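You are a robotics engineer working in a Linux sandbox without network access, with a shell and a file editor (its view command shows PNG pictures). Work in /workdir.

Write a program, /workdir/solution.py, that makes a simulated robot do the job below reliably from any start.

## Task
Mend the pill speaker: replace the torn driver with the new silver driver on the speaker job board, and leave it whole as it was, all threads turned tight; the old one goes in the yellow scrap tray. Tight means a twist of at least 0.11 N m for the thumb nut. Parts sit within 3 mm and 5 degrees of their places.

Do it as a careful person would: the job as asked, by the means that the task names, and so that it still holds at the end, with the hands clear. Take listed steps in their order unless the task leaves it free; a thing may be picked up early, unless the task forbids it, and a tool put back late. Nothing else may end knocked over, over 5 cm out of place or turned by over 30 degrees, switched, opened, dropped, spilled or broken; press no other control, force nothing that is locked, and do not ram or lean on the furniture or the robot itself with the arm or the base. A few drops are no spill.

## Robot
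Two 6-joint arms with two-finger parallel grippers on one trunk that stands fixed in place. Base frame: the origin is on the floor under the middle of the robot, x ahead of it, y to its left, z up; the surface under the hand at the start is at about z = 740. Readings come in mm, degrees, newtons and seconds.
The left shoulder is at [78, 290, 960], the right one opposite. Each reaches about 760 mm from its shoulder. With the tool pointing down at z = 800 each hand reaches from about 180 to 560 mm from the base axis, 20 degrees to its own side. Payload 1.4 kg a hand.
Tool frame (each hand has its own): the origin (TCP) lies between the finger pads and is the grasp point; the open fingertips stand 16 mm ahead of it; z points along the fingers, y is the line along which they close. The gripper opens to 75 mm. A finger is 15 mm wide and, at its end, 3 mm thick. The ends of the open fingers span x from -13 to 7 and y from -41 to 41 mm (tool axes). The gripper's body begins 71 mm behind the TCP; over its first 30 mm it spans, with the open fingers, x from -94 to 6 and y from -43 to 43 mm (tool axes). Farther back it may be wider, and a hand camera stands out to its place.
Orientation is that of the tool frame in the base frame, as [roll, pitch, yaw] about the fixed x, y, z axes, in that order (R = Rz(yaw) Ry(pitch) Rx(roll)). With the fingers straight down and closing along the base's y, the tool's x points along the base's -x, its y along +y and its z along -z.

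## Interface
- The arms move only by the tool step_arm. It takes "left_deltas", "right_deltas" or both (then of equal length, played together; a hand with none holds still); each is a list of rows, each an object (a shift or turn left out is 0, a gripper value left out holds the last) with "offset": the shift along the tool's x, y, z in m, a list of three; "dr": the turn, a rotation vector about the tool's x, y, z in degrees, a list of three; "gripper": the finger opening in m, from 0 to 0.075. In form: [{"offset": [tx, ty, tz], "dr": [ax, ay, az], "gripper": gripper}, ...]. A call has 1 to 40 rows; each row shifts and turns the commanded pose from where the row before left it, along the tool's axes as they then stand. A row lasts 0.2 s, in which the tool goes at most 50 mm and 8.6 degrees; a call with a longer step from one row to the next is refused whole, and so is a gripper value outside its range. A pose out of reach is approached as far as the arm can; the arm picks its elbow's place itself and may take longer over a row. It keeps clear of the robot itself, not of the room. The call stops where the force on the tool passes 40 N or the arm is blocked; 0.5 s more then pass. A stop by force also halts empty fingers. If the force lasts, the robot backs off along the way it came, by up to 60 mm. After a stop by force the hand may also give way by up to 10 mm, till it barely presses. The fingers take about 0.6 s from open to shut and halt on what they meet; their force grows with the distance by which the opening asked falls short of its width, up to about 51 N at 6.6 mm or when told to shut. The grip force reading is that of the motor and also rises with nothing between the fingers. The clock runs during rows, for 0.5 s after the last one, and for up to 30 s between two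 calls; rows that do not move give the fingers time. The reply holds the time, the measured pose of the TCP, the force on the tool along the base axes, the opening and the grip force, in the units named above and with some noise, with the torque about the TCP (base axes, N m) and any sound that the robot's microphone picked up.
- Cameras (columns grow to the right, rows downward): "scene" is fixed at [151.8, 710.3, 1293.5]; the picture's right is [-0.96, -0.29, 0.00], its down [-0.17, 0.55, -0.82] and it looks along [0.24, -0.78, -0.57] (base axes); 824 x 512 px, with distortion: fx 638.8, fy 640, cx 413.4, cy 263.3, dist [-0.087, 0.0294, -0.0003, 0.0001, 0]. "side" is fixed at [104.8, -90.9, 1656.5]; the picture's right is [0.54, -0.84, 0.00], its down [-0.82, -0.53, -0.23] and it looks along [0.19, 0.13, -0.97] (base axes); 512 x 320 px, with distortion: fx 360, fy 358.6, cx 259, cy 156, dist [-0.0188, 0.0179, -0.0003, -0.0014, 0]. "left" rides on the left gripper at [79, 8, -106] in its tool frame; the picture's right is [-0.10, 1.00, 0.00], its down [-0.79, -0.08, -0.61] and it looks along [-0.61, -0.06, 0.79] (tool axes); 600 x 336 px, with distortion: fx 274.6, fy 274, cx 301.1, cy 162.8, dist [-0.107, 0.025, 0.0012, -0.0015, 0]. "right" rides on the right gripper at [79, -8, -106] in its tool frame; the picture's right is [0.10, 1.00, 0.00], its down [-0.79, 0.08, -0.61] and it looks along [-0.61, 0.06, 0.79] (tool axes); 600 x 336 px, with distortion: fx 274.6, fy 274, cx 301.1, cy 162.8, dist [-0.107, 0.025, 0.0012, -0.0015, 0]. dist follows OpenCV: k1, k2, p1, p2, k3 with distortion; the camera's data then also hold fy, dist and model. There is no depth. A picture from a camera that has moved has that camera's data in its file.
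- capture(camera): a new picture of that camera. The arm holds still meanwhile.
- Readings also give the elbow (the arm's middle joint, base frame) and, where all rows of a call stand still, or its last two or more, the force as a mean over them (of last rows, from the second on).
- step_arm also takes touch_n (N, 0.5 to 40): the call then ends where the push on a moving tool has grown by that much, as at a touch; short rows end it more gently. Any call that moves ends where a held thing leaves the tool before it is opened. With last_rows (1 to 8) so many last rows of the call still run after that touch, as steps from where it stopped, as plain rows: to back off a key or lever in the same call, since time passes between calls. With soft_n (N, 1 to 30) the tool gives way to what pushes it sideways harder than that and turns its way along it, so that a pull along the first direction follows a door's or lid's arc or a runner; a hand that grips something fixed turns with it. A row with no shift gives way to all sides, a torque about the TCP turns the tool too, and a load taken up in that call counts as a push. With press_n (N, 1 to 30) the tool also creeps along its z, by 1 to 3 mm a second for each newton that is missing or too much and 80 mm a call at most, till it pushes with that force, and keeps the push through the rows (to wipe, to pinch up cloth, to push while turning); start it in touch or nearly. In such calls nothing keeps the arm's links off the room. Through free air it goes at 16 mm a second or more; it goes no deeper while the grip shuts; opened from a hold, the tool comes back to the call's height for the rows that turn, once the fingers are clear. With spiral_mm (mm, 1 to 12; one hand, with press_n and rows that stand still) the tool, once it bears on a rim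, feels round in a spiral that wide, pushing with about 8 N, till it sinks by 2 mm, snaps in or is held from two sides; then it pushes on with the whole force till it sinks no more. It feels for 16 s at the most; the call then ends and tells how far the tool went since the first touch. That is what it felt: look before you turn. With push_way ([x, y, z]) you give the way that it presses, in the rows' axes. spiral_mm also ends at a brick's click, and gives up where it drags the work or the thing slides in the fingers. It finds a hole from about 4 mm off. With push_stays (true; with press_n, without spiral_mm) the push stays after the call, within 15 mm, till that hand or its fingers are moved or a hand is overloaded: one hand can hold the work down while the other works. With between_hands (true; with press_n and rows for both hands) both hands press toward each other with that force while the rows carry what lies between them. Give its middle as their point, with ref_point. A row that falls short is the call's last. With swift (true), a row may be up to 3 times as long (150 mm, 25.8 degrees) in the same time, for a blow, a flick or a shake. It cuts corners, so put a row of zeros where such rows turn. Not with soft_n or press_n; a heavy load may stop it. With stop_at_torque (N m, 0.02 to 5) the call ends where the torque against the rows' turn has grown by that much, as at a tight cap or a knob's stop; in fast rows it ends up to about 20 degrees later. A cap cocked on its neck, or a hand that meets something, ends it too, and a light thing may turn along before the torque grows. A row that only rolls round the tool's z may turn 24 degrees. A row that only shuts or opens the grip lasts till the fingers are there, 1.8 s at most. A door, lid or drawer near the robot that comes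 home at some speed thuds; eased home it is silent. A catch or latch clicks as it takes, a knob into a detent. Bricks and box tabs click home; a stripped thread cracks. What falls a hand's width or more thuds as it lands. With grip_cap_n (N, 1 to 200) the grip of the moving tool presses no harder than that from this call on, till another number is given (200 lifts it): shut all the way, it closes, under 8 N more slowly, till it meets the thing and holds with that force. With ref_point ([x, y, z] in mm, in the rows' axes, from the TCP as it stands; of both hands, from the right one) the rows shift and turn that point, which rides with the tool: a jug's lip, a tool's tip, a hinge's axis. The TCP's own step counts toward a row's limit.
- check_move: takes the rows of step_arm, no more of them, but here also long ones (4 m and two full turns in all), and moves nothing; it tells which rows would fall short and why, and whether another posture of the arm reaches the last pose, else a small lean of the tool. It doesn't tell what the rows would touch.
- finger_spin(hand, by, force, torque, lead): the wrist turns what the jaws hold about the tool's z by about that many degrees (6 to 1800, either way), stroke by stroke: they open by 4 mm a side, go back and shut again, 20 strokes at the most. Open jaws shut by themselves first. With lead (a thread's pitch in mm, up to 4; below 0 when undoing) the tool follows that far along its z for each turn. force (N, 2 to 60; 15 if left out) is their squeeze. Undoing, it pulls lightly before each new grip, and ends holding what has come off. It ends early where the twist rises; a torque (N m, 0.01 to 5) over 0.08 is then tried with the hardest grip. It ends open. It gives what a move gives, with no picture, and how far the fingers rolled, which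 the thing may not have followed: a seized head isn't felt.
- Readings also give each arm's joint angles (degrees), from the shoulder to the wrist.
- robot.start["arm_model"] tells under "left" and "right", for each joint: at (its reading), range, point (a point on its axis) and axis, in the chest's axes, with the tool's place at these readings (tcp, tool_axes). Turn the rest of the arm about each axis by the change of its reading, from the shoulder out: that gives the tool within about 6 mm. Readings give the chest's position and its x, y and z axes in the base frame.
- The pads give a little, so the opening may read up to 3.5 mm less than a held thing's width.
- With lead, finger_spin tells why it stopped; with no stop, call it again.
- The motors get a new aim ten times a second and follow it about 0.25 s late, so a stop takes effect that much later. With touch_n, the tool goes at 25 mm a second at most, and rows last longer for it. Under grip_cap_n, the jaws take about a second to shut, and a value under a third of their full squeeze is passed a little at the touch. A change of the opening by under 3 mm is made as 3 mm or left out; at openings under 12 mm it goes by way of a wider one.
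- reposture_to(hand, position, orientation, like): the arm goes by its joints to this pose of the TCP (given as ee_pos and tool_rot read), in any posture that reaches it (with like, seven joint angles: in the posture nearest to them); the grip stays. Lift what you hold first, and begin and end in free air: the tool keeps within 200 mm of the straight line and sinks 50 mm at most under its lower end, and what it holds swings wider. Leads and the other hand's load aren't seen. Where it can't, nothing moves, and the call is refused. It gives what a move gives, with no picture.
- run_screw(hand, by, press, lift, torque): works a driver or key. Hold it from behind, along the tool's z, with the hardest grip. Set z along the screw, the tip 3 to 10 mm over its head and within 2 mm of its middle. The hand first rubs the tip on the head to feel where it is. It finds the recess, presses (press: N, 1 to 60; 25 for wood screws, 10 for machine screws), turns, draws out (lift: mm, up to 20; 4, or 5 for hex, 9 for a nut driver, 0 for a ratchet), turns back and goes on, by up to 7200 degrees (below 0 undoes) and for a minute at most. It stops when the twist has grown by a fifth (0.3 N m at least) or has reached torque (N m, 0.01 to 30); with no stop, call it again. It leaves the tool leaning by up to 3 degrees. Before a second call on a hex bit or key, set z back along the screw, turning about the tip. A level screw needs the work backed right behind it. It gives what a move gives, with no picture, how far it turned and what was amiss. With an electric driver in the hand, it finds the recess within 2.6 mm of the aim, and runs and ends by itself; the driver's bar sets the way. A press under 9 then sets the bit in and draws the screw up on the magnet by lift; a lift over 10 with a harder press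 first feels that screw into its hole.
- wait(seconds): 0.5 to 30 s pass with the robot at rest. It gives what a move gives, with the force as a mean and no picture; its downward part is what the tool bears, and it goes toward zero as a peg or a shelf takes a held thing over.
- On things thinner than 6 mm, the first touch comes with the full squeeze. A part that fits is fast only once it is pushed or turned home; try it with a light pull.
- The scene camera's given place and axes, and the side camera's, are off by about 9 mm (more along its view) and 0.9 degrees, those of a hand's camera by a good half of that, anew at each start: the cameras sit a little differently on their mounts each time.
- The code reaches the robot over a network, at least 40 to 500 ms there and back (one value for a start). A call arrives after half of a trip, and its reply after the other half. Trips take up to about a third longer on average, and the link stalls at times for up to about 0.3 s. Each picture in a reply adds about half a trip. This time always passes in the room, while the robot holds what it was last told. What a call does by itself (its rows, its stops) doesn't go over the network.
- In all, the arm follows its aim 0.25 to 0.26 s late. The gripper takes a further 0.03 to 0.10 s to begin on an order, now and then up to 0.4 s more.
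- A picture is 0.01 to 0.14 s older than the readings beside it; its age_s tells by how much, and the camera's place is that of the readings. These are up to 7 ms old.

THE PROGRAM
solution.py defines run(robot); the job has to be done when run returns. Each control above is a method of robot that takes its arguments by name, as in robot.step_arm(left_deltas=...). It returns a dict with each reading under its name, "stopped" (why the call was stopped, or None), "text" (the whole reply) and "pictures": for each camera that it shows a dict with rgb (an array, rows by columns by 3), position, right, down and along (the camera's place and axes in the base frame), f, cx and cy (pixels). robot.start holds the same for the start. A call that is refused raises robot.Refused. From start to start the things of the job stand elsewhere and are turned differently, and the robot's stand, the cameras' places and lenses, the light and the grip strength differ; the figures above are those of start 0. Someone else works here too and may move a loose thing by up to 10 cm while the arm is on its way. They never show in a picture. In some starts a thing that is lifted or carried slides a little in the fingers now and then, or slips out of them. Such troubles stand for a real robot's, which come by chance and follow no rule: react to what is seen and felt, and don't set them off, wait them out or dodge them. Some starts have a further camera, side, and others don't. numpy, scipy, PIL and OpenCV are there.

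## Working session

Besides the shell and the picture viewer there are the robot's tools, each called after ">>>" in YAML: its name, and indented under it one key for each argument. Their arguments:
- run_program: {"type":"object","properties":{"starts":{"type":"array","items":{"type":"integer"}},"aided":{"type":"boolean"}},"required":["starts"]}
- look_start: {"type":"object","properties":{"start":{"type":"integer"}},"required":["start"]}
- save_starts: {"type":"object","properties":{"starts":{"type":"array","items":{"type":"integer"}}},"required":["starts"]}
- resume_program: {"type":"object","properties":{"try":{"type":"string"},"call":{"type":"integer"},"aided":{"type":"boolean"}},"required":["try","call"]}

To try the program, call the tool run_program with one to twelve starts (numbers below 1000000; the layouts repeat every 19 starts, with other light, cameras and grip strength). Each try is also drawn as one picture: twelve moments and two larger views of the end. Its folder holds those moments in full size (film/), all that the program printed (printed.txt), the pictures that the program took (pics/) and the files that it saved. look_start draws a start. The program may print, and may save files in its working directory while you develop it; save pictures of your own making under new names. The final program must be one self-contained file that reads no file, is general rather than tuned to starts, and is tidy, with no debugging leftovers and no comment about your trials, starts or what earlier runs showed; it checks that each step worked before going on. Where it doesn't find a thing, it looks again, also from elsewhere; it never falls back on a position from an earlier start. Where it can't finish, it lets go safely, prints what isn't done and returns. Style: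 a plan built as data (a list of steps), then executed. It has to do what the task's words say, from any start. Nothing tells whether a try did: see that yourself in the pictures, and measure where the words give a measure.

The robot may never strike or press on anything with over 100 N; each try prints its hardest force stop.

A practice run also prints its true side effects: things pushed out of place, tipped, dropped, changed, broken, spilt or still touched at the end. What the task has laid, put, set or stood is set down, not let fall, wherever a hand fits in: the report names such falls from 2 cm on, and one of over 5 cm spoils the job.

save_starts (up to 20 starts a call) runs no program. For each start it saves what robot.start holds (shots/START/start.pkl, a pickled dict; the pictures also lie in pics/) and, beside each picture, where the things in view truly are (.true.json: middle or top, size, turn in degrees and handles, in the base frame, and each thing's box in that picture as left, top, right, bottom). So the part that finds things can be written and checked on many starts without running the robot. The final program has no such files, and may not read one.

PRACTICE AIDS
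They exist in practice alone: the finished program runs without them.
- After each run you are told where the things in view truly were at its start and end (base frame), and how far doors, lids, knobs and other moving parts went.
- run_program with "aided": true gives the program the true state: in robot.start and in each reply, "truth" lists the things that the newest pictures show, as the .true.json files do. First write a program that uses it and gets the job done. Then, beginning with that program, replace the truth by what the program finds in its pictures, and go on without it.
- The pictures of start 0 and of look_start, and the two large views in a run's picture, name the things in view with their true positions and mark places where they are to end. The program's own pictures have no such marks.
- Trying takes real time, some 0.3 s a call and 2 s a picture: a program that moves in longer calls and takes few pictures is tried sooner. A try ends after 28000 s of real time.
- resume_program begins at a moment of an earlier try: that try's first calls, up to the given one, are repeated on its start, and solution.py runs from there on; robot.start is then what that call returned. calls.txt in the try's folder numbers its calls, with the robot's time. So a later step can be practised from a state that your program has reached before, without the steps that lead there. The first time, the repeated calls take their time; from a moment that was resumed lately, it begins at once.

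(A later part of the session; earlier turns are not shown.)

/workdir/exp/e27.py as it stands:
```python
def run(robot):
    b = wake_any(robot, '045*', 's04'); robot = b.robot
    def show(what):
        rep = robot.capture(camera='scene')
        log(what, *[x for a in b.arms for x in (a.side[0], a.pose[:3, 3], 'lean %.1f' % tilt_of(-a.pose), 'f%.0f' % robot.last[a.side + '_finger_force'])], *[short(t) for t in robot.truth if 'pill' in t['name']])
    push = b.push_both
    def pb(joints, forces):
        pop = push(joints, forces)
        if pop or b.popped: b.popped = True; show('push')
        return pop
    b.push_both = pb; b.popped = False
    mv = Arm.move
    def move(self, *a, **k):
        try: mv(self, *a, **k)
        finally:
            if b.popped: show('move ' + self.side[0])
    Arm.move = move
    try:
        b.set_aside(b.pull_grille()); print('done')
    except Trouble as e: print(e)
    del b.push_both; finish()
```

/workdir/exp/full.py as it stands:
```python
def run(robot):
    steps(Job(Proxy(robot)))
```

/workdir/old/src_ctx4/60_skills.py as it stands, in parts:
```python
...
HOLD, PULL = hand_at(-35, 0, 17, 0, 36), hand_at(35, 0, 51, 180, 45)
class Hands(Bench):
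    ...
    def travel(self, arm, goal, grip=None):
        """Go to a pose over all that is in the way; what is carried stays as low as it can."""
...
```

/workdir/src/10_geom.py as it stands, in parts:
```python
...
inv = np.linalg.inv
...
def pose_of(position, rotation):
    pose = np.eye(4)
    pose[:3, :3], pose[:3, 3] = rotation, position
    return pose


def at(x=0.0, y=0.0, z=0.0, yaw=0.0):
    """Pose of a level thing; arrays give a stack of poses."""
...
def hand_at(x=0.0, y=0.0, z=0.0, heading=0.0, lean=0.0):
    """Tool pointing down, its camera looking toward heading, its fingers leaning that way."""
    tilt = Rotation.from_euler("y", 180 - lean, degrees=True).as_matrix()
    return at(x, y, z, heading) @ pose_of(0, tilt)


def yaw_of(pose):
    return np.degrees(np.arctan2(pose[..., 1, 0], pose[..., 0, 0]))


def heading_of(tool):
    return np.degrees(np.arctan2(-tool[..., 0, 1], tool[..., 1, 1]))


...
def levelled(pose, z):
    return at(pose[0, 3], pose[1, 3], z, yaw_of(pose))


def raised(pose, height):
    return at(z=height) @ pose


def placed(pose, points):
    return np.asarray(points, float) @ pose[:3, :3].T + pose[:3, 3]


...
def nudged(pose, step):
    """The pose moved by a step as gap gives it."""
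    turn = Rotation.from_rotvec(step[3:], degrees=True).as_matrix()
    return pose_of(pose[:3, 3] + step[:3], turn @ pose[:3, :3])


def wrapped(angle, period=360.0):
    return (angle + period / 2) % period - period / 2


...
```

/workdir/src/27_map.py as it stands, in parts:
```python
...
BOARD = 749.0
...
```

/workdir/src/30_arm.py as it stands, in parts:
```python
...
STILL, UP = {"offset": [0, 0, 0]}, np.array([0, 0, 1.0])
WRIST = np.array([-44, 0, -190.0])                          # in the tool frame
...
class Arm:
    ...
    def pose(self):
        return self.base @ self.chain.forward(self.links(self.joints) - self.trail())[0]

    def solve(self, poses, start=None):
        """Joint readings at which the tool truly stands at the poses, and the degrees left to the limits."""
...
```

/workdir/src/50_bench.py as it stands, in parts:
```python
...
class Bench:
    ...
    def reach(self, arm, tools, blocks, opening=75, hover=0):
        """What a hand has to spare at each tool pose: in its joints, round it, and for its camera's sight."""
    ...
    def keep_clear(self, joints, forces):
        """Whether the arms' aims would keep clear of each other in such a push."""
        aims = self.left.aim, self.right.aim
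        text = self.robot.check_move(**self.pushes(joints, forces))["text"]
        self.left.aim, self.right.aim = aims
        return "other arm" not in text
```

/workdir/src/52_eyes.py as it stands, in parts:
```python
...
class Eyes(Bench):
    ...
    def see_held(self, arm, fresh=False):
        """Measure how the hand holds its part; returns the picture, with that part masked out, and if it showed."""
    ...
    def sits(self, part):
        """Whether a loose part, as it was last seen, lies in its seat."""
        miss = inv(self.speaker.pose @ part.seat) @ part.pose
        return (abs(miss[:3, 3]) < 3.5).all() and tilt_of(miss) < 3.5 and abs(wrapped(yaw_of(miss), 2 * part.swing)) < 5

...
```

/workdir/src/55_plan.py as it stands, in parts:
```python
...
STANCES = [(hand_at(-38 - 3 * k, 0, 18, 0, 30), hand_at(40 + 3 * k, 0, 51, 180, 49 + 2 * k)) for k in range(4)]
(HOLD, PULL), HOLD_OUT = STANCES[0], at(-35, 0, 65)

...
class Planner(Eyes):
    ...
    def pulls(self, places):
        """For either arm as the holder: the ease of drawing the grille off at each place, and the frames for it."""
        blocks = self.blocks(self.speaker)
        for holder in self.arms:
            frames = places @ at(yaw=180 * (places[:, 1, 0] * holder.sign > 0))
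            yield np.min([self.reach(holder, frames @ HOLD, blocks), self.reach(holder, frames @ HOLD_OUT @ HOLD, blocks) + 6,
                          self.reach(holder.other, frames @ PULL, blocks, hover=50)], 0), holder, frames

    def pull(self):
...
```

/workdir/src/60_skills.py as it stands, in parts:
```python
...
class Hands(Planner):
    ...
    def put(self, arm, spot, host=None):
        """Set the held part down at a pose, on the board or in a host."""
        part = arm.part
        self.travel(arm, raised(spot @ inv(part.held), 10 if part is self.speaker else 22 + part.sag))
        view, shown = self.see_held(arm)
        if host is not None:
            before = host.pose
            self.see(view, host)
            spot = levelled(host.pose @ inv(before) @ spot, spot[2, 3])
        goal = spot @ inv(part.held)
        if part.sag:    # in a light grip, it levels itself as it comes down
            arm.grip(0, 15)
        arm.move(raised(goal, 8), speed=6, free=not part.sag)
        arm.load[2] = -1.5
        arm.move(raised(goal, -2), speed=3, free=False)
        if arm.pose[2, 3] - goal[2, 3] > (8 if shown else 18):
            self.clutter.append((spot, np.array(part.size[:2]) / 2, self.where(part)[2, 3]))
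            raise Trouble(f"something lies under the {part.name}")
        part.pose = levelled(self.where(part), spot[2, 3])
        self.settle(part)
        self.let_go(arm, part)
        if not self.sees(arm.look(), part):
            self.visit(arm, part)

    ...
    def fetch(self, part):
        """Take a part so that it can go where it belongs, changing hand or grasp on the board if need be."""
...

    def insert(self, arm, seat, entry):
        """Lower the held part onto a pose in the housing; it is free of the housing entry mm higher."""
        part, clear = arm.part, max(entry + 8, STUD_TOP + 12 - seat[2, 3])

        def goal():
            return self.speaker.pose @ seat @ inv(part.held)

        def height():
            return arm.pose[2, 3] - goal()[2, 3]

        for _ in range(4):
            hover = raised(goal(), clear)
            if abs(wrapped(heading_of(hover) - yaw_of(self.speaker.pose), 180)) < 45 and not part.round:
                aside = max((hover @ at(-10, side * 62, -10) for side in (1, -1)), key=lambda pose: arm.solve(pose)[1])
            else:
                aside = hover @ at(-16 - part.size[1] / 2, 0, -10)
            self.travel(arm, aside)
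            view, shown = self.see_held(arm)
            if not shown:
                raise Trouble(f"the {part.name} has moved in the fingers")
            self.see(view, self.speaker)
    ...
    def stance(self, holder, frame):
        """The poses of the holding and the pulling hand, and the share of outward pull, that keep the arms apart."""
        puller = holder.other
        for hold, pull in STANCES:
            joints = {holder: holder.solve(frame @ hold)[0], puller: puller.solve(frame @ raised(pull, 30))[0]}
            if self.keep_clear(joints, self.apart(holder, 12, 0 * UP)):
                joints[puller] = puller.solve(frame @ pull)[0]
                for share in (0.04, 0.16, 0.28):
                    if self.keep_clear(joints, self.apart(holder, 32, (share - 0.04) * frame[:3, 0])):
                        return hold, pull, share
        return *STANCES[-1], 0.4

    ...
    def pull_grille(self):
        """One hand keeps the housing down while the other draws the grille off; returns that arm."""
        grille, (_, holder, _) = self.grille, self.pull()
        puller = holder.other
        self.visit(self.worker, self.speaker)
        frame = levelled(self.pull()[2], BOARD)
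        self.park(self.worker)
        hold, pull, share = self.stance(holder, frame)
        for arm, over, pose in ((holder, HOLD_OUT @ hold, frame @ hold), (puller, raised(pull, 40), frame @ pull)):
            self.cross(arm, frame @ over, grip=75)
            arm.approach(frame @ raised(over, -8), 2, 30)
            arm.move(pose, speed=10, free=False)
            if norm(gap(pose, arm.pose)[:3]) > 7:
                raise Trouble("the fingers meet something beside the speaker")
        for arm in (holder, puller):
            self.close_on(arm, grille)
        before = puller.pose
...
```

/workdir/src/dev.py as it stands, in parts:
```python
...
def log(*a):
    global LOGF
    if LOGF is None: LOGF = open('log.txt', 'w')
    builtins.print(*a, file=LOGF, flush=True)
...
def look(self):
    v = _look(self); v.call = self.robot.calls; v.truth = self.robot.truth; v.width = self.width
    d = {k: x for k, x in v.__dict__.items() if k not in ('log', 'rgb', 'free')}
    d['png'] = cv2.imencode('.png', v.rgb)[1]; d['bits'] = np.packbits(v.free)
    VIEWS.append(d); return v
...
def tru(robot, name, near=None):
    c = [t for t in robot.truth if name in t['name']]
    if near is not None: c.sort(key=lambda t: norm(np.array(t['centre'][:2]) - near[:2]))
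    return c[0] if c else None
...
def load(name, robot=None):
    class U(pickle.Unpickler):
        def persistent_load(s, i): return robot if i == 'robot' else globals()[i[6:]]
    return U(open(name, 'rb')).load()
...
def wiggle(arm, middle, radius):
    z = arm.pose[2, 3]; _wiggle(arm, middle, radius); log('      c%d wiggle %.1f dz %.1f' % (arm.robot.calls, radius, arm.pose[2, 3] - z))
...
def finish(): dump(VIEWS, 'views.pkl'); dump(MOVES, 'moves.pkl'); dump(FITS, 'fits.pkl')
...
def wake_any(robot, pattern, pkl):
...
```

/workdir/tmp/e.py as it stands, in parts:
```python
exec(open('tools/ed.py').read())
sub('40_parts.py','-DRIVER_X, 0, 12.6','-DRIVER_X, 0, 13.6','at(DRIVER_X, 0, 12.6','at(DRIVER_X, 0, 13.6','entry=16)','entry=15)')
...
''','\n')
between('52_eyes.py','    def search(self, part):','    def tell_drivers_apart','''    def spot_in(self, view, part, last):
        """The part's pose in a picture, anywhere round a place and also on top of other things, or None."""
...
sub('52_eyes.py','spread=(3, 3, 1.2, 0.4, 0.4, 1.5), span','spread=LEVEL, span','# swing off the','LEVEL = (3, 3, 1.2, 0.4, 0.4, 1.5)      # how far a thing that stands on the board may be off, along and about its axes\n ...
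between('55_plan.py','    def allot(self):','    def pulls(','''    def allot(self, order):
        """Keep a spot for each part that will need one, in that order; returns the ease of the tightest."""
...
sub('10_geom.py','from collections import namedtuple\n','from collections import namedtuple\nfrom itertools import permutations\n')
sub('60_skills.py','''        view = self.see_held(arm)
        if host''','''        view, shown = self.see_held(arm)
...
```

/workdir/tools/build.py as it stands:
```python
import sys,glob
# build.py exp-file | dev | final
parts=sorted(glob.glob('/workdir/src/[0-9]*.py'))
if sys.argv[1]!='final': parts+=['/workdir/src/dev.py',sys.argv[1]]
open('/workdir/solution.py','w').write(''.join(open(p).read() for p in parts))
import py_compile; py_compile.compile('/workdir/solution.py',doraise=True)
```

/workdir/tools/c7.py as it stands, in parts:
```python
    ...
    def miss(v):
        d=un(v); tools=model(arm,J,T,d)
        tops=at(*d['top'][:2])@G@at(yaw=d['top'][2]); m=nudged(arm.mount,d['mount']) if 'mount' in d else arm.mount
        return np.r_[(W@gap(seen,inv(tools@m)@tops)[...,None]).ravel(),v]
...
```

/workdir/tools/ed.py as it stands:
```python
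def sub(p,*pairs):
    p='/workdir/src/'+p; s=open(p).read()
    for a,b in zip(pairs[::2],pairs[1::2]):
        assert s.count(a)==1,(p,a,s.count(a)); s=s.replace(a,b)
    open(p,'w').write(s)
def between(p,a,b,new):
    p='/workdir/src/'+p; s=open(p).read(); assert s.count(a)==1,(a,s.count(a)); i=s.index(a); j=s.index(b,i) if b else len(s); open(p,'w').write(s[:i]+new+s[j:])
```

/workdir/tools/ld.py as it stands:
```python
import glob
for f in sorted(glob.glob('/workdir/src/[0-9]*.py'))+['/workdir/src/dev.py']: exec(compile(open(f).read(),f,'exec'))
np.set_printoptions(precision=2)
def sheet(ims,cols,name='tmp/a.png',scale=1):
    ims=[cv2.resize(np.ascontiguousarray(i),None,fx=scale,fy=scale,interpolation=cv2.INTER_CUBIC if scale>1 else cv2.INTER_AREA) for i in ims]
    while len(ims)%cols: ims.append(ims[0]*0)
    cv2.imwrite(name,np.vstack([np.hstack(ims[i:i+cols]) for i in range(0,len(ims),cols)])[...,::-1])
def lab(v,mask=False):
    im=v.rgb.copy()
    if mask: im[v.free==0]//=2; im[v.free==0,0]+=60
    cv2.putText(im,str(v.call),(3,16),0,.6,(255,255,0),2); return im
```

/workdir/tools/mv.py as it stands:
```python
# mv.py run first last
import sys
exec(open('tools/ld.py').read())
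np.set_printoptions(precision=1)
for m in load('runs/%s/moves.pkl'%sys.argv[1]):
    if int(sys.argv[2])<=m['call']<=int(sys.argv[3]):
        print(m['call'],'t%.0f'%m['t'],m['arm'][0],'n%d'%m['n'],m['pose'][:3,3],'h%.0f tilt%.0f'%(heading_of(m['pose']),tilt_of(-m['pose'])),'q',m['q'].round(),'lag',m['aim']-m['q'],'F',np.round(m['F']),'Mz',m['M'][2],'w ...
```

>>> resume_program:
  try: "045_start1"
  call: 126
  aided: true

```text
start 1: the program ran to its end; ended at 346 s after 48 calls; force stops 0; side effects: none; picture: runs/050_start1/film.png
truly, at the start (base frame, mm): pill speaker housing middle [526.0, 89.0, 776.0], turned -63.0 degrees; silver driver middle [494.0, 327.0, 762.0], turned -148.0 degrees; pill speaker grille middle [526.0, 89.0, 790.0], turned -63.0 degrees; yellow scrap tray top [521.0, -138.0, 753.0], turned 90.0 degrees; parts rest middle [368.0, 98.0, 756.0], turned -90.0 degrees; solder reel middle [331.0, -290.0, 754.0], turned -85.0 degrees; speaker job board middle [463.0, 98.0, 744.0], turned -90.0 degrees; scrap tray middle [521.0, -138.0, 759.0], turned -90.0 degrees; solder reel middle [331.0, -376.0, 754.0], turned -94.0 degrees; flux tin middle [331.0, -460.0, 755.0], turned -90.0 degrees; wooden caddy middle [571.0, -380.0, 762.0], turned -90.0 degrees
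truly, at the end (base frame, mm): pill speaker housing middle [498.0, 181.0, 776.0], turned -105.0 degrees; silver driver middle [494.0, 327.0, 762.0], turned -148.0 degrees; silver driver middle [486.0, 135.0, 775.0], turned -105.0 degrees; driver gasket middle [498.0, 181.0, 787.0], turned -105.0 degrees; clamp plate middle [498.0, 181.0, 796.0], turned -105.0 degrees; thumb nut middle [523.0, 271.0, 799.0], turned -105.0 degrees; thumb nut middle [474.0, 91.0, 799.0], turned -105.0 degrees; pill speaker grille middle [460.0, -7.0, 768.0], turned -180.0 degrees; torn driver middle [511.0, 227.0, 775.0], turned -105.0 degrees; yellow scrap tray top [521.0, -138.0, 753.0], turned 90.0 degrees; parts rest middle [368.0, 98.0, 756.0], turned -90.0 degrees; speaker job board middle [463.0, 98.0, 744.0], turned -90.0 degrees; scrap tray middle [521.0, -138.0, 759.0], turned -90.0 degrees; solder reel middle [331.0, -290.0, 754.0], turned -85.0 degrees; speaker leaflet middle [770.0, 54.0, 873.0], turned -91.0 degrees; solder reel middle [331.0, -376.0, 754.0], turned -94.0 degrees
woke 045_start1 126 0.3
done
```

>>> resume_program:
  try: "045_start10"
  call: 134
  aided: true

```text
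start 10: the program ran to its end; ended at 366 s after 12 calls; force stops 0; side effects: none; picture: runs/051_start10/film.png
truly, at the start (base frame, mm): pill speaker housing middle [415.0, 349.0, 776.0], turned -94.0 degrees; silver driver middle [577.0, 414.0, 762.0], turned -157.0 degrees; pill speaker grille middle [415.0, 349.0, 790.0], turned -94.0 degrees; yellow scrap tray top [558.0, 112.0, 753.0], turned -45.0 degrees; parts rest middle [369.0, 158.0, 756.0], turned -89.0 degrees; speaker job board middle [464.0, 160.0, 744.0], turned -89.0 degrees; scrap tray middle [558.0, 112.0, 759.0], turned 135.0 degrees; solder reel middle [331.0, -240.0, 754.0], turned -85.0 degrees; solder reel middle [331.0, -326.0, 754.0], turned -94.0 degrees
truly, at the end (base frame, mm): pill speaker housing middle [372.0, 8.0, 776.0], turned -119.0 degrees; silver driver middle [577.0, 414.0, 762.0], turned -157.0 degrees; pill speaker grille middle [372.0, 8.0, 790.0], turned -119.0 degrees; yellow scrap tray top [558.0, 112.0, 753.0], turned -45.0 degrees; parts rest middle [369.0, 158.0, 756.0], turned -89.0 degrees; speaker job board middle [464.0, 160.0, 744.0], turned -89.0 degrees; scrap tray middle [558.0, 112.0, 759.0], turned 135.0 degrees; solder reel middle [331.0, -240.0, 754.0], turned -85.0 degrees; solder reel middle [331.0, -326.0, 754.0], turned -94.0 degrees; speaker leaflet middle [768.0, 32.0, 873.0], turned -88.0 degrees; wooden caddy middle [571.0, -330.0, 762.0], turned -90.0 degrees; flux tin middle [331.0, -410.0, 755.0], turned -90.0 degrees
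woke 045_start10 134 0.2
the left arm is held back
```

```bash
cd /workdir && for r in runs/050* runs/051*; do echo $r; cut -c1-190 $r/log.txt | tr -s ' ' | grep -v "T:" | head -32; done
```

```text
runs/050_start1
 pull_grille c126 t259
 c129 l speaker [498.9 182.2 748.7] 74.5 d [-0.2 -0.6 -0.3 0.1 -0. 0.3] ag 0.00
 ! 131 check_move None ['every row is in reach']
 ! 132 check_move None ['every row is in reach']
 ! 147 step_arm None ['heard: pop']
push l [503.6 222.9 756.7] lean 29.9 f50 r [496.3 157.6 840. ] lean 54.4 f50 housing [499.0, 181.0, 777.0] -105.0 0 grille [502.0, 192.0, 816.0] -104.0 15
push l [506.6 221. 763.2] lean 30.0 f50 r [494.2 156.1 834.3] lean 53.6 f50 housing [499.0, 181.0, 777.0] -105.0 0 grille [502.0, 192.0, 816.0] -104.0 15
move l l [522.3 252.9 834.8] lean 29.7 f0 r [496.3 157.5 836.8] lean 54.3 f50 housing [498.0, 181.0, 776.0] -105.0 0 grille [504.0, 194.0, 819.0] -105.0 14
move l l [269.8 319.3 961.6] lean 0.2 f0 r [496.6 158.4 838.4] lean 54.5 f50 housing [498.0, 181.0, 776.0] -105.0 0 grille [505.0, 195.0, 821.0] -105.0 14
move r l [269.5 319.1 961.5] lean 0.2 f0 r [491.5 151.2 862.1] lean 50.9 f50 housing [499.0, 181.0, 776.0] -105.0 0 grille [501.0, 185.0, 842.0] -105.0 18
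move r l [269.2 319.3 961.4] lean 0.2 f0 r [490.2 146.6 904.4] lean 50.0 f50 housing [498.0, 181.0, 776.0] -105.0 0 grille [499.0, 181.0, 883.0] -105.0 19
 put c160 t326 right [455.7 -7.8 749. ] -0
move r l [268.9 319.4 961.3] lean 0.2 f0 r [418.6 -6.6 853.2] lean 49.1 f50 housing [498.0, 181.0, 776.0] -105.0 0 grille [456.0, -9.0, 834.0] -180.0 19
 c163 r grille (held) NONE
move r l [268.6 319.3 961.1] lean 0.2 f0 r [424.2 -3.4 793.8] lean 51.1 f17 housing [498.0, 181.0, 776.0] -105.0 0 grille [464.0, -6.0, 782.0] 180.0 7
move r l [268.4 319.3 961. ] lean 0.2 f0 r [419. -3.8 776.8] lean 49.8 f18 housing [498.0, 181.0, 776.0] -105.0 0 grille [461.0, -7.0, 769.0] -180.0 0
move r l [268.2 319.3 960.9] lean 0.2 f0 r [421.8 -2.5 816.4] lean 50.5 f0 housing [498.0, 181.0, 776.0] -105.0 0 grille [460.0, -7.0, 768.0] -180.0 0
move r l [268.1 319.4 960.9] lean 0.2 f0 r [420.7 -3.6 824.6] lean 50.3 f0 housing [498.0, 181.0, 776.0] -105.0 0 grille [460.0, -7.0, 768.0] -180.0 0
 c174 r grille [461. -4.5 749. ] -0.2 d [ 2.3 0.2 0. 0.1 -0.1 0.3] ag 0.00
runs/051_start10
 pull_grille c134 t332
 c137 l speaker [371.3 8.7 749.3] 61.1 d [-0.3 0.8 0.3 -0. -0. 0.1] ag 0.00
 ! 139 check_move None ['every row is in reach']
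 ! 140 check_move None ['every row is in reach']
 ! 144 step_arm None ['left hand out of reach, approached as far as the arm can: row 36 (row 36: the arm would meet the other arm; short by 21.0 mm and 0.0 degrees)']
 c144 reset left lag [ 0.7 4. 0.6 -1.6 -1.4 -2.2]
 TROUBLE the left arm is held back @ <module>:75/pull_grille:1693/cross:949/move:2189/move:679/followed:691
```

```bash
cd /workdir && python - <<'E'
exec(open('tools/ed.py').read())
sub('55_plan.py', "(HOLD, PULL), HOLD_OUT = STANCES[0], at(-35, 0, 65)", "(HOLD, PULL), HOLD_OUT, PULL_OUT = STANCES[0], at(-35, 0, 65), at(30, 0, 40)",
'''            yield np.min([self.reach(holder, frames @ HOLD, blocks), self.reach(holder, frames @ HOLD_OUT @ HOLD, blocks) + 6,
                          self.reach(holder.other, frames @ PULL, blocks, hover=50)], 0), holder, frames
''', '''            eases = [self.reach(holder, frames @ HOLD, blocks), self.reach(holder, frames @ HOLD_OUT @ HOLD, blocks) + 6,
                     self.reach(holder.other, frames @ PULL, blocks, hover=60),
                     self.reach(holder.other, frames @ PULL_OUT @ PULL, blocks) + 6]
            yield np.min(eases, 0), holder, frames
''')
between('60_skills.py', "            joints = {holder: holder.solve(frame @ hold)", "                for share in", '''            joints = {holder: holder.solve(frame @ hold)[0], puller: puller.solve(frame @ at(-3, 0, 15) @ pull)[0]}
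            if self.keep_clear(joints, {arm: 0 * UP for arm in self.arms}):
                joints[puller] = puller.solve(frame @ pull)[0]
''')
sub('60_skills.py', "(puller, raised(pull, 40), frame @ pull)", "(puller, PULL_OUT @ pull, frame @ pull)")
E
python tools/build.py exp/e27.py
```

```text
(no output)
```

>>> resume_program:
  try: "045_start10"
  call: 134
  aided: true

```text
start 10: the program ran to its end; ended at 430 s after 47 calls; force stops 0; side effects: none; picture: runs/052_start10/film.png
truly, at the start (base frame, mm): pill speaker housing middle [415.0, 349.0, 776.0], turned -94.0 degrees; silver driver middle [577.0, 414.0, 762.0], turned -157.0 degrees; pill speaker grille middle [415.0, 349.0, 790.0], turned -94.0 degrees; yellow scrap tray top [558.0, 112.0, 753.0], turned -45.0 degrees; parts rest middle [369.0, 158.0, 756.0], turned -89.0 degrees; speaker job board middle [464.0, 160.0, 744.0], turned -89.0 degrees; scrap tray middle [558.0, 112.0, 759.0], turned 135.0 degrees; solder reel middle [331.0, -240.0, 754.0], turned -85.0 degrees; solder reel middle [331.0, -326.0, 754.0], turned -94.0 degrees
truly, at the end (base frame, mm): pill speaker housing middle [372.0, 8.0, 776.0], turned -119.0 degrees; silver driver middle [577.0, 414.0, 762.0], turned -157.0 degrees; silver driver middle [349.0, -34.0, 775.0], turned -119.0 degrees; driver gasket middle [372.0, 8.0, 787.0], turned -119.0 degrees; clamp plate middle [372.0, 8.0, 796.0], turned -119.0 degrees; thumb nut middle [417.0, 89.0, 799.0], turned -119.0 degrees; thumb nut middle [327.0, -73.0, 799.0], turned -119.0 degrees; pill speaker grille middle [474.0, 310.0, 768.0], turned -59.0 degrees; torn driver middle [395.0, 50.0, 775.0], turned -119.0 degrees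; yellow scrap tray top [558.0, 112.0, 753.0], turned -45.0 degrees; speaker job board middle [464.0, 160.0, 744.0], turned -89.0 degrees; solder reel middle [331.0, -326.0, 754.0], turned -94.0 degrees; parts rest middle [369.0, 158.0, 756.0], turned -89.0 degrees; solder reel middle [331.0, -240.0, 754.0], turned -85.0 degrees; flux tin middle [331.0, -410.0, 755.0], turned -90.0 degrees; scrap tray middle [558.0, 112.0, 759.0], turned 135.0 degrees
woke 045_start10 134 0.2
done
```

>>> resume_program:
  try: "045_start13"
  call: 136
  aided: true

```text
start 13: the program ran to its end; ended at 388 s after 47 calls; force stops 0; side effects: none; picture: runs/053_start13/film.png
truly, at the start (base frame, mm): pill speaker housing middle [408.0, 75.0, 776.0], turned -95.0 degrees; silver driver middle [417.0, 285.0, 762.0], turned 111.0 degrees; pill speaker grille middle [408.0, 75.0, 790.0], turned -95.0 degrees; yellow scrap tray top [287.0, -31.0, 753.0], turned -94.0 degrees; scrap tray middle [287.0, -31.0, 759.0], turned 86.0 degrees; speaker job board middle [309.0, 88.0, 744.0], turned -91.0 degrees; parts rest middle [214.0, 90.0, 756.0], turned -91.0 degrees; solder reel middle [181.0, -290.0, 754.0], turned -85.0 degrees; speaker leaflet middle [628.0, 60.0, 873.0], turned -90.0 degrees; solder reel middle [181.0, -376.0, 754.0], turned -94.0 degrees; wooden caddy middle [421.0, -380.0, 762.0], turned -90.0 degrees; flux tin middle [181.0, -460.0, 755.0], turned -90.0 degrees
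truly, at the end (base frame, mm): pill speaker housing middle [403.0, 74.0, 776.0], turned -106.0 degrees; silver driver middle [417.0, 285.0, 762.0], turned 111.0 degrees; silver driver middle [389.0, 27.0, 775.0], turned -106.0 degrees; driver gasket middle [403.0, 74.0, 787.0], turned -106.0 degrees; clamp plate middle [403.0, 74.0, 796.0], turned -106.0 degrees; thumb nut middle [428.0, 163.0, 799.0], turned -106.0 degrees; thumb nut middle [377.0, -16.0, 799.0], turned -106.0 degrees; pill speaker grille middle [310.0, 159.0, 768.0], turned -90.0 degrees; torn driver middle [416.0, 120.0, 775.0], turned -106.0 degrees; yellow scrap tray top [287.0, -31.0, 753.0], turned -94.0 degrees; speaker job board middle [309.0, 88.0, 744.0], turned -91.0 degrees; parts rest middle [214.0, 90.0, 756.0], turned -91.0 degrees; solder reel middle [181.0, -290.0, 754.0], turned -85.0 degrees; solder reel middle [181.0, -376.0, 754.0], turned -94.0 degrees; scrap tray middle [287.0, -31.0, 759.0], turned 86.0 degrees; flux tin middle [181.0, -460.0, 755.0], turned -90.0 degrees
woke 045_start13 136 0.6
done
```

```bash
cd /workdir && for r in runs/052* runs/053*; do echo $r; cut -c1-190 $r/log.txt | tr -s ' ' | grep -v "T:" | head -32; done
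```

```text
runs/052_start10
 pull_grille c134 t332
 c137 l speaker [371.1 8.6 749.2] 61.1 d [-0.6 0.6 0.2 0.1 -0. 0. ] ag 0.00
 ! 139 check_move None ['every row is in reach']
 ! 140 check_move None ['every row is in reach']
 ! 154 step_arm None ['heard: pop']
push l [393.7 44. 805. ] lean 48.9 f59 r [348.8 -30.1 757.9] lean 28.1 f59 housing [372.0, 8.0, 776.0] -119.0 0 grille [371.0, 6.0, 808.0] -119.0 6
push l [391.2 42.6 821.1] lean 50.0 f59 r [354. -23.4 765.3] lean 30.0 f60 housing [372.0, 8.0, 776.0] -119.0 0 grille [371.0, 6.0, 808.0] -119.0 7
move r l [391.9 41.9 820.8] lean 50.1 f58 r [337.9 -54.3 833.2] lean 30.3 f0 housing [372.0, 8.0, 776.0] -119.0 0 grille [373.0, 6.0, 808.0] -119.0 7
move r l [391.8 41.9 820.7] lean 49.9 f59 r [ 269.3 -321.8 959.9] lean 0.2 f0 housing [372.0, 8.0, 776.0] -119.0 0 grille [373.0, 6.0, 808.0] -119.0 7
move l l [392.4 44.6 843. ] lean 49.2 f59 r [ 269.4 -322. 960. ] lean 0.2 f0 housing [372.0, 8.0, 776.0] -119.0 0 grille [374.0, 8.0, 829.0] -118.0 8
move l l [393.9 43.7 882. ] lean 49.0 f59 r [ 269.6 -322.1 960.2] lean 0.2 f0 housing [372.0, 8.0, 776.0] -119.0 0 grille [375.0, 8.0, 868.0] -119.0 8
 put c167 t406 left [472.6 309. 749. ] 120
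move l l [452.2 344.2 832.7] lean 48.9 f59 r [ 270.3 -322.7 960.5] lean 0.2 f0 housing [372.0, 8.0, 776.0] -119.0 0 grille [474.0, 310.0, 819.0] -59.0 8
 c170 l grille (held) NONE
move l l [453.2 345. 788. ] lean 49.2 f19 r [ 270.7 -322.8 960.7] lean 0.3 f0 housing [372.0, 8.0, 776.0] -119.0 0 grille [475.0, 309.0, 777.0] -59.0 4
move l l [452.5 345.8 776.1] lean 48.8 f18 r [ 270.8 -322.8 960.8] lean 0.3 f0 housing [372.0, 8.0, 776.0] -119.0 0 grille [474.0, 310.0, 768.0] -59.0 0
move l l [457.7 346.6 817.6] lean 49.0 f0 r [ 270.9 -323. 960.9] lean 0.4 f0 housing [372.0, 8.0, 776.0] -119.0 0 grille [474.0, 310.0, 768.0] -59.0 0
move l l [455.3 347.1 826.9] lean 49.0 f0 r [ 271. -323.1 961. ] lean 0.4 f0 housing [372.0, 8.0, 776.0] -119.0 0 grille [474.0, 310.0, 768.0] -59.0 0
 c181 l grille [474.2 311. 749.7] 120.9 d [ 0.3 1.4 0.7 0. -0. 0.4] ag 0.00
runs/053_start13
 pull_grille c136 t305
 c139 l speaker [401.1 73.5 748.8] 73.6 d [ 0.1 0.2 -0.2 -0.1 0.1 -0. ] ag 0.00
 ! 141 check_move None ['every row is in reach']
 ! 142 check_move None ['every row is in reach']
 ! 156 step_arm None ['heard: pop']
push l [414.1 111.1 802.6] lean 49.3 f55 r [382.7 32.5 759.2] lean 28.3 f55 housing [403.0, 74.0, 776.0] -106.0 0 grille [403.0, 74.0, 790.0] -106.0 0
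push l [411.7 111.2 801.7] lean 49.1 f55 r [388.8 36.2 765.6] lean 29.6 f55 housing [403.0, 74.0, 776.0] -106.0 0 grille [402.0, 73.0, 791.0] -106.0 0
move r l [411.2 111. 807. ] lean 49.2 f55 r [380.5 4.6 835. ] lean 30.1 f0 housing [403.0, 74.0, 776.0] -106.0 0 grille [402.0, 73.0, 797.0] -106.0 0
move r l [411.4 111.1 807.5] lean 49.2 f55 r [ 268.9 -322.6 960.3] lean 0.2 f0 housing [403.0, 74.0, 776.0] -106.0 0 grille [402.0, 73.0, 798.0] -106.0 0
move l l [416.8 110.7 830.5] lean 49.2 f55 r [ 269.1 -322.7 960.4] lean 0.2 f0 housing [403.0, 74.0, 776.0] -106.0 0 grille [406.0, 72.0, 821.0] -106.0 1
move l l [414.6 110.2 861.7] lean 49.2 f55 r [ 269.3 -322.7 960.6] lean 0.2 f0 housing [403.0, 74.0, 776.0] -106.0 0 grille [404.0, 73.0, 852.0] -106.0 1
 put c169 t370 left [313.5 161.5 749. ] 90
move l l [311.3 198.6 812.3] lean 48.9 f55 r [ 269.4 -323. 960.8] lean 0.2 f0 housing [403.0, 74.0, 776.0] -106.0 0 grille [313.0, 158.0, 803.0] -90.0 0
 c172 l grille (held) NONE
move l l [313.1 199.6 785. ] lean 48.8 f19 r [ 269.6 -323.1 961. ] lean 0.2 f0 housing [403.0, 74.0, 776.0] -106.0 0 grille [314.0, 159.0, 776.0] -90.0 0
move l l [308.9 200.2 776.8] lean 49.0 f19 r [ 269.7 -323.1 961.1] lean 0.2 f0 housing [403.0, 74.0, 776.0] -106.0 0 grille [310.0, 159.0, 768.0] -90.0 1
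move l l [313.2 200. 814.6] lean 49.0 f0 r [ 270. -323.1 961.2] lean 0.2 f0 housing [403.0, 74.0, 776.0] -106.0 0 grille [310.0, 159.0, 768.0] -90.0 0
move l l [311.8 198.9 823.9] lean 49.0 f0 r [ 270.2 -323.1 961.2] lean 0.2 f0 housing [403.0, 74.0, 776.0] -106.0 0 grille [310.0, 159.0, 768.0] -90.0 0
 c183 l grille [308.9 160.7 748.5] 89.8 d [ 0.3 0.1 -0.5 0.4 -0.1 -0.2] ag 0.00
```

```bash
cd /workdir
python - <<'E'
exec(open('tools/ed.py').read())
between('60_skills.py', "            hover = raised(goal(), clear)\n", "            view, shown = self.see_held(arm)\n            if not shown:", '''            self.travel(arm, self.aside(arm, raised(goal(), clear), (self.speaker.pose @ seat)[:3, 3]))
''')
sub('60_skills.py', "    def insert(self, arm, seat, entry):", '''    def aside(self, arm, hover, target):
        """A pose near one over a target from which the camera sees past the held part, and that is well in reach."""
        if abs(wrapped(heading_of(hover) - yaw_of(self.speaker.pose), 180)) < 45 and not arm.part.round:
            poses = hover @ at(-10, [62, -62], -10)
        else:
            pivot, ahead = pose_of(target, hover[:3, :3]), hover @ at(-16 - arm.part.size[1] / 2, 0, -10)
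            poses = np.array([nudged(pivot, np.r_[0, 0, 0, -lean * hover[:3, 1]]) @ inv(pivot) @ ahead for lean in (0, 5, 10)])
        return poses[arm.solve(poses)[1].clip(None, 35).argmax()]

    def insert(self, arm, seat, entry):''')
sub('52_eyes.py', '''        miss = inv(self.speaker.pose @ part.seat) @ part.pose
        return (abs(miss[:3, 3]) < 3.5).all() and''', '''        miss = inv(levelled(self.speaker.pose, BOARD) @ part.seat) @ part.pose
        return (abs(miss[:3, 3]) < [7, 7, 3.5]).all() and''')
E
cat > /tmp/t.py <<'E'
exec(open('tools/ld.py').read())
h=hand_at(500,0,830,0); t=np.array([500,0,790.]); pivot=pose_of(t,h[:3,:3]); a=h@at(-41,0,-10)
p=nudged(pivot,np.r_[0,0,0,-10*h[:3,1]])@inv(pivot)@a
print(a[:3,3],p[:3,3],p[:3,2],placed(a,WRIST),placed(p,WRIST))
E
python tools/build.py exp/full.py; python /tmp/t.py; grep -h "==== s12" runs/045_start{6,7,8,9,12}/log.txt
```

```text
[541.   0. 840.] [531.69   0.   846.36] [ 0.17  0.   -0.98] [ 585.    0. 1030.] [ 542.03    0.   1041.11]
==== s12 call 381 t 928 cpu 73
==== s12 call 325 t 696 cpu 84
==== s12 call 400 t 793 cpu 73
==== s12 call 383 t 776 cpu 63
==== s12 call 335 t 664 cpu 52
```

```bash
cd /workdir && cat > exp/e28.py <<'E'
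def run(robot):
    b = wake_any(robot, '045*', 's12'); robot = b.robot
    part = b.parts['gasket']
    def show(what):
        v = arm.look(); t = tru(robot, 'gasket'); h = tru(robot, 'housing')
        log(what, 'hand', (inv(goal) @ arm.pose)[:3, 3] * [-1, 1, -1], 'gasket', np.subtract(t['centre'], h['centre']), t['tilt'], 'housing', h['centre'], [np.subtract(d['centre'], h['centre'])[:2] for d in robot.truth if 'silver' in d['name']])
    way = b.fetch(part); arm = way.arm; seat = part.seat
    for rep in range(4):
        b.insert(arm, seat, part.entry)
        goal = b.speaker.pose @ seat @ inv(part.held)
        show('inserted')
        for r in (0, 0.8, 1.4, 2.0):
            b.wiggle(arm, raised(goal, arm.pose[2, 3] - goal[2, 3]), r); show('r %.1f' % r)
        arm.load[2] = 0
        arm.move(raised(arm.pose, 28), speed=5, free=False)
    finish()
E
python tools/build.py exp/e28.py
```

```text
(no output)
```

>>> resume_program:
  try: "045_start9"
  call: 383
  aided: true

```text
start 9: the program ran to its end; ended at 1226 s after 164 calls; force stops 0; side effects: pill gasket is still touched; picture: runs/054_start9/film.png
truly, at the start (base frame, mm): pill speaker housing middle [418.0, 62.0, 776.0], turned -98.0 degrees; silver driver middle [407.0, 256.0, 762.0], turned 23.0 degrees; pill speaker grille middle [418.0, 62.0, 790.0], turned -98.0 degrees; yellow scrap tray top [266.0, -34.0, 753.0], turned 62.0 degrees; speaker job board middle [308.0, 98.0, 744.0], turned -92.0 degrees; parts rest middle [213.0, 102.0, 756.0], turned -92.0 degrees; scrap tray middle [266.0, -34.0, 759.0], turned -118.0 degrees; solder reel middle [181.0, -290.0, 754.0], turned -85.0 degrees; speaker leaflet middle [629.0, 17.0, 873.0], turned -91.0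 degrees; solder reel middle [181.0, -376.0, 754.0], turned -94.0 degrees; wooden caddy middle [421.0, -380.0, 762.0], turned -90.0 degrees
truly, at the end (base frame, mm): pill speaker housing middle [333.0, 132.0, 776.0], turned -88.0 degrees; silver driver middle [332.0, 180.0, 775.0], turned -88.0 degrees; silver driver middle [335.0, 85.0, 775.0], turned -88.0 degrees; driver gasket middle [330.0, 136.0, 811.0], turned -88.0 degrees; clamp plate middle [425.0, 104.0, 755.0], turned -91.0 degrees; thumb nut middle [293.0, 378.0, 754.0], turned 71.0 degrees; thumb nut middle [351.0, 397.0, 754.0], turned -33.0 degrees; pill speaker grille middle [327.0, -114.0, 768.0], turned -136.0 degrees; torn driver middle [266.0, -39.0, 766.0], turned -58.0 degrees; yellow scrap tray top [266.0, -33.0, 753.0], turned 62.0 degrees; speaker job board middle [308.0, 98.0, 744.0], turned -92.0 degrees; parts rest middle [213.0, 102.0, 756.0], turned -92.0 degrees; scrap tray middle [266.0, -33.0, 759.0], turned -118.0 degrees; solder reel middle [181.0, -290.0, 754.0], turned -85.0 degrees; solder reel middle [181.0, -376.0, 754.0], turned -94.0 degrees; flux tin middle [181.0, -460.0, 755.0], turned -90.0 degrees
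woke 045_start9 383 0.7
```

```bash
cd /workdir && cut -c1-170 runs/054*/log.txt | tr -s ' ' | grep -v "T:" | sed 's/array//g' | head -70
```

```text
 pick c383 t777 gasket left ease 17
 c385 l gasket [324.7 319.4 748.5] -151.4 d [ 0.6 1.6 -0.2 -0.2 0.2 0.2] ag 0.90
 c390 l gasket (held) [323.2 318.6 749.1] -151.5 d [-1.5 -0.7 0.8 -0.2 -0.2 -0.1] ag 0.80
 insert c391 t793 left [ 0. 0. 35.7] 0
 c393 l gasket (held) [397.7 121.6 824.1] 88.9 d [-0.1 0. 0.3 0.2 -0.1 -0.1] ag 0.64
 c393 l speaker [337.2 132.4 748. ] 88.7 d [-0.2 -0.3 -1. 0.2 0. -0.4] ag 0.80
 c401 l gasket (held) [336.9 132.8 805.6] 88.6 d [ 0.3 -0.8 -0.7 -0. 0.1 -0.1] ag 0.76
 c403 wiggle 0.0 dz -7.5
 c404 wiggle 1.2 dz -5.1
inserted hand [ 0.6 -2.1 2.8] gasket [-1. 1. 14.] 1 housing [334.0, 130.0, 776.0] [([ 2., 48.]), ([ 0., -47.])]
 c406 wiggle 0.0 dz -0.4
r 0.0 hand [ 0.1 -1.7 2.3] gasket [-1. 1. 14.] 1 housing [334.0, 130.0, 776.0] [([ 2., 48.]), ([ 0., -47.])]
 c408 wiggle 0.8 dz 0.0
r 0.8 hand [ 0.1 -1.5 2.2] gasket [ 0. 1. 13.] 1 housing [334.0, 130.0, 776.0] [([ 2., 48.]), ([ 0., -47.])]
 c410 wiggle 1.4 dz -0.5
r 1.4 hand [ 0.9 -1.7 1.7] gasket [ 0. 1. 13.] 1 housing [334.0, 130.0, 776.0] [([ 2., 49.]), ([ 0., -47.])]
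 c412 wiggle 2.0 dz -0.2
r 2.0 hand [ 0.2 -0.7 1.6] gasket [ 0. 1. 13.] 1 housing [334.0, 130.0, 776.0] [([ 1., 49.]), ([ 1., -47.])]
 insert c414 t850 left [ 0. 0. 35.7] 0
 c416 l gasket (held) [397. 121.4 825.7] 88.6 d [-0.2 0.7 0.9 -0. -0.1 0.2] ag 0.65
 c416 l speaker [337.6 133.1 748.2] 89.5 d [ 0.4 0.7 -0.8 0.2 0. 0.8] ag 0.80
 c420 l gasket (held) [337.6 132.2 805. ] 89.2 d [ 0.2 -0.7 -0.4 0.1 -0.1 -0.1] ag 0.77
 c422 wiggle 0.0 dz -6.2
 c423 wiggle 1.2 dz -3.9
 c424 wiggle 2.2 dz -5.9
inserted hand [ 1. -1. 1.6] gasket [ 0. 0. 14.] 1 housing [334.0, 131.0, 776.0] [([ 1., 48.]), ([ 0., -48.])]
 c426 wiggle 0.0 dz -2.3
r 0.0 hand [ 1.6 -1.8 -0.6] gasket [ 0. 0. 12.] 0 housing [334.0, 131.0, 776.0] [([ 1., 48.]), ([ 0., -48.])]
 c428 wiggle 0.8 dz -0.1
r 0.8 hand [ 1.4 -1.4 -1. ] gasket [ 0. 0. 12.] 0 housing [334.0, 131.0, 776.0] [([ 1., 48.]), ([ 0., -48.])]
 c430 wiggle 1.4 dz 0.2
r 1.4 hand [ 0.8 -1.1 -0.9] gasket [ 0. 0. 11.] 0 housing [334.0, 131.0, 776.0] [([ 1., 48.]), ([ 1., -48.])]
 c432 wiggle 2.0 dz -0.1
r 2.0 hand [ 1.1 -1.2 -1.1] gasket [ 0. 0. 12.] 0 housing [334.0, 131.0, 776.0] [([ 1., 48.]), ([ 1., -48.])]
 insert c434 t901 left [ 0. 0. 35.7] 0
 c436 l gasket (held) [399. 123.9 821.9] 89.6 d [-0.4 0.9 2.5 0.8 -0.2 0.3] ag 0.70
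 c436 l speaker [337.2 133.3 748. ] 89.7 d [-0.4 0.3 -1. 0.2 0. 0.2] ag 0.78
 c444 l gasket (held) [337.5 132.8 806.7] 89.7 d [ 0.3 -0.8 -0.9 -0.5 0. -0.1] ag 0.75
 c446 wiggle 0.0 dz 0.9
 c447 wiggle 1.2 dz -4.9
 c448 wiggle 2.2 dz -4.8
 c449 wiggle 3.2 dz -4.4
 c452 l gasket (held) [398.6 124.9 826.3] 90.1 d [-0.2 1. 1. 1.8 -0.1 0.2] ag 0.70
 c452 l speaker [336.2 133.5 747.9] 90.3 d [-1. 0.2 -1.1 0.2 -0. 0.7] ag 0.75
 c460 l gasket (held) [337. 133. 804.6] 90.1 d [ 0.2 -1. -0.8 -0.8 0.1 -0.2] ag 0.77
 c462 wiggle 0.0 dz 1.0
 c463 wiggle 1.2 dz 0.6
 c464 wiggle 2.2 dz -5.3
 c465 wiggle 3.2 dz -5.9
 c468 l gasket (held) [398.4 126.6 824.7] 90.3 d [-0.3 1. 2.1 1.2 -0.2 0. ] ag 0.73
 c468 l speaker [336.3 134.2 747.9] 90.8 d [ 0.1 0.6 -1.1 0.2 0. 0.5] ag 0.76
 c476 l gasket (held) [336.4 132.9 803.5] 90.8 d [ 0.3 -1.1 -2. -0.4 -0.1 -0. ] ag 0.75
 c478 wiggle 0.0 dz 1.3
 c479 wiggle 1.2 dz -1.4
 c480 wiggle 2.2 dz -4.3
 c481 wiggle 3.2 dz -5.4
 c484 l gasket (held) [398.3 126.8 823.6] 90.8 d [-0.2 0.9 1.5 -2. -0.2 -0. ] ag 0.68
 c484 l speaker [336.8 134.1 747.9] 91.5 d [ 0.5 -0. -1.1 0.2 0. 0.7] ag 0.71
 c491 l gasket (held) [337.6 132.9 804.8] 91.4 d [ 0.3 -0.9 -1.4 -0.9 -0.1 0. ] ag 0.78
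 c493 wiggle 0.0 dz 0.8
 c494 wiggle 1.2 dz 0.1
 c495 wiggle 2.2 dz -3.2
 c496 wiggle 3.2 dz -4.7
inserted hand [ 0.5 -1.3 3.1] gasket [ 0. 0. 14.] 2 housing [333.0, 132.0, 776.0] [([-1., 48.]), ([ 2., -48.])]
 c498 wiggle 0.0 dz 0.2
r 0.0 hand [-0.1 -1. 3.1] gasket [ 0. 0. 14.] 1 housing [333.0, 132.0, 776.0] [([-1., 48.]), ([ 2., -48.])]
 c500 wiggle 0.8 dz -2.2
r 0.8 hand [ 0.2 -1.6 0.9] gasket [ 0. 1. 12.] 0 housing [333.0, 132.0, 776.0] [([-1., 48.]), ([ 2., -48.])]
 c502 wiggle 1.4 dz -0.1
r 1.4 hand [ 0.3 -1.4 0.6] gasket [ 0. 1. 12.] 1 housing [333.0, 132.0, 776.0] [([-1., 48.]), ([ 2., -48.])]
```

```bash
cd /workdir; cut -c1-150 runs/054*/log.txt | tr -s ' ' | grep -v "T:" | sed 's/array//g' | tail -n +71 | head -30; python tools/mv.py 054_start9 399 404 | cut -c1-190 | tr -s ' '; python tools/mv.py 054_start9 442 450 | cut -c1-190 | tr -s ' '
```

```text
 c504 wiggle 2.0 dz 0.1
r 2.0 hand [-0.1 -1.4 0.6] gasket [ 0. 1. 12.] 0 housing [333.0, 132.0, 776.0] [([-1., 48.]), ([ 2., -48.])]
 insert c506 t1111 left [ 0. 0. 35.7] 0
 c508 l gasket (held) [396.7 128. 822.4] 91.6 d [-0.4 0.6 1.6 0.6 -0.1 0.1] ag 0.71
 c508 l speaker [335.9 134.7 748.2] 91.8 d [-0.9 0.6 -0.8 0.2 0. 0.3] ag 0.78
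 c516 l gasket (held) [336.2 134.5 803.8] 91.8 d [ 0.3 -0.8 -1.2 -0.1 0.2 -0.1] ag 0.74
 c518 wiggle 0.0 dz 1.3
 c519 wiggle 1.2 dz 0.1
 c520 wiggle 2.2 dz 0.0
 c521 wiggle 3.2 dz 0.1
 c524 l gasket (held) [393.8 127.8 820.1] 92.2 d [-0.1 0.4 0.1 -0.5 0.1 0.1] ag 0.66
 c524 l speaker [336. 134.2 748. ] 91.7 d [ 0.1 -0.6 -1. 0.2 -0. -0.1] ag 0.76
 c532 l gasket (held) [336.1 134.1 807.2] 91.6 d [ 0.1 -0.4 -0.1 0.2 -0. -0. ] ag 0.79
 c534 wiggle 0.0 dz 0.9
 c535 wiggle 1.2 dz -2.6
 c536 wiggle 2.2 dz -2.3
 c537 wiggle 3.2 dz -4.1
inserted hand [ 0.1 -0.7 1. ] gasket [ 0. 1. 13.] 1 housing [333.0, 132.0, 776.0] [([-1., 48.]), ([ 3., -48.])]
 c539 wiggle 0.0 dz -0.9
r 0.0 hand [ 0. -0.1 -0.1] gasket [ 0. 1. 12.] 0 housing [333.0, 132.0, 776.0] [([-1., 48.]), ([ 3., -48.])]
 c541 wiggle 0.8 dz -0.1
r 0.8 hand [-0.6 -0.3 -0.2] gasket [ 0. 1. 12.] 0 housing [333.0, 132.0, 776.0] [([-1., 48.]), ([ 3., -48.])]
 c543 wiggle 1.4 dz 0.1
r 1.4 hand [ 0.1 -0.6 -0.1] gasket [ 0. 1. 12.] 0 housing [333.0, 132.0, 776.0] [([-1., 48.]), ([ 3., -48.])]
 c545 wiggle 2.0 dz 0.1
r 2.0 hand [-0.5 -0.9 -0.4] gasket [ 0. 1. 12.] 0 housing [333.0, 132.0, 776.0] [([-1., 48.]), ([ 2., -48.])]
399 t813 l n7 [337.6 129.9 821.6] h-91 tilt1 q [ 40. 24. 112. 40. 90. -52.] lag [ 0.3 0.7 0.6 -0.4 0.8 0.4] F [-1. 1. 2.] Mz -0.06 w 49.1 insert/approach 
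400 t816 l n7 [336.6 132.2 821. ] h-91 tilt1 q [ 40. 24. 113. 40. 90. -52.] lag [ 0.4 0.7 0.3 -0.4 0.7 0.6] F [0. 1. 2.] Mz -0.04 w 49.1 insert/approach 
402 t820 l n9 [336.7 130.3 814.3] h-91 tilt2 q [ 40. 25. 113. 39. 91. -51.] lag [-0.1 3.1 1.7 -3.9 -0.2 0.1] F [-1. 1. 5.] Mz -0.09 w 49.1 insert/onward 
403 t821 l n3 [335.1 129.7 806.7] h-91 tilt1 q [ 40. 25. 114. 37. 90. -52.] lag [-0.3 -1.1 -0.1 1. -0.9 -0.6] F [ 4. -4. -3.] Mz 0.1 w 49.1 wiggle/wiggle 
404 t827 l n27 [335.3 131.5 801.6] h-91 tilt1 q [ 39. 26. 115. 36. 90. -52.] lag [-0.3 -0.8 -0. 0.2 0.2 -0.6] F [ 3. -4. -0.] Mz 0.04 w 49.1 wiggle/wiggle 
442 t918 l n7 [337.1 134.1 818. ] h-90 tilt1 q [ 39. 24. 113. 40. 89. -52.] lag [ 0.4 0.7 -0.1 0. 0.7 0.7] F [-1. 0. 2.] Mz -0.05 w 49.1 insert/approach 
443 t921 l n7 [337.4 132.7 820.1] h-90 tilt1 q [ 39. 23. 113. 39. 89. -52.] lag [ 0.4 1.2 -0.4 0.3 0.8 0.5] F [1. 1. 2.] Mz -0.05 w 49.1 insert/approach 
445 t925 l n9 [337.9 133.1 814.9] h-90 tilt1 q [ 39. 24. 114. 38. 90. -51.] lag [ 0.3 4. 1.1 -3.9 0.2 0.2] F [-1. -0. 16.] Mz -0.03 w 49.1 insert/onward 
446 t926 l n2 [336.3 131.3 815.8] h-90 tilt1 q [ 39. 24. 114. 38. 89. -51.] lag [ 0.1 1.9 -1.1 1.1 -1.2 -0.6] F [-4. 2. 4.] Mz 0.07 w 49.1 wiggle/wiggle 
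447 t932 l n26 [336.2 132.1 810.9] h-90 tilt1 q [ 39. 25. 114. 38. 89. -52.] lag [-0.1 -0.7 -0.2 0.5 -0.4 -0.3] F [ 2. -3. -0.] Mz 0.01 w 49.1 wiggle/wiggle 
448 t938 l n27 [335.6 131.7 806.1] h-90 tilt0 q [ 39. 26. 114. 37. 90. -51.] lag [-0.6 -1. -0. 0.1 0.1 -0.9] F [ 3. -2. -1.] Mz 0.06 w 49.1 wiggle/wiggle 
449 t947 l n39 [335.9 132.2 801.6] h-90 tilt0 q [ 39. 26. 114. 37. 89. -51.] lag [-0.5 -0.8 -0.1 0. -0.2 -0.9] F [ 3. -3. -1.] Mz 0.05 w 49.1 wiggle/wiggle 
450 t949 l n5 [335.1 132.5 814.2] h-90 tilt0 q [ 39. 25. 113. 39. 89. -51.] lag [-0.1 -1.4 -1.2 1.1 -0.1 -0.5] F [ 0. -0. -4.] Mz 0.04 w 49.1 insert 
```

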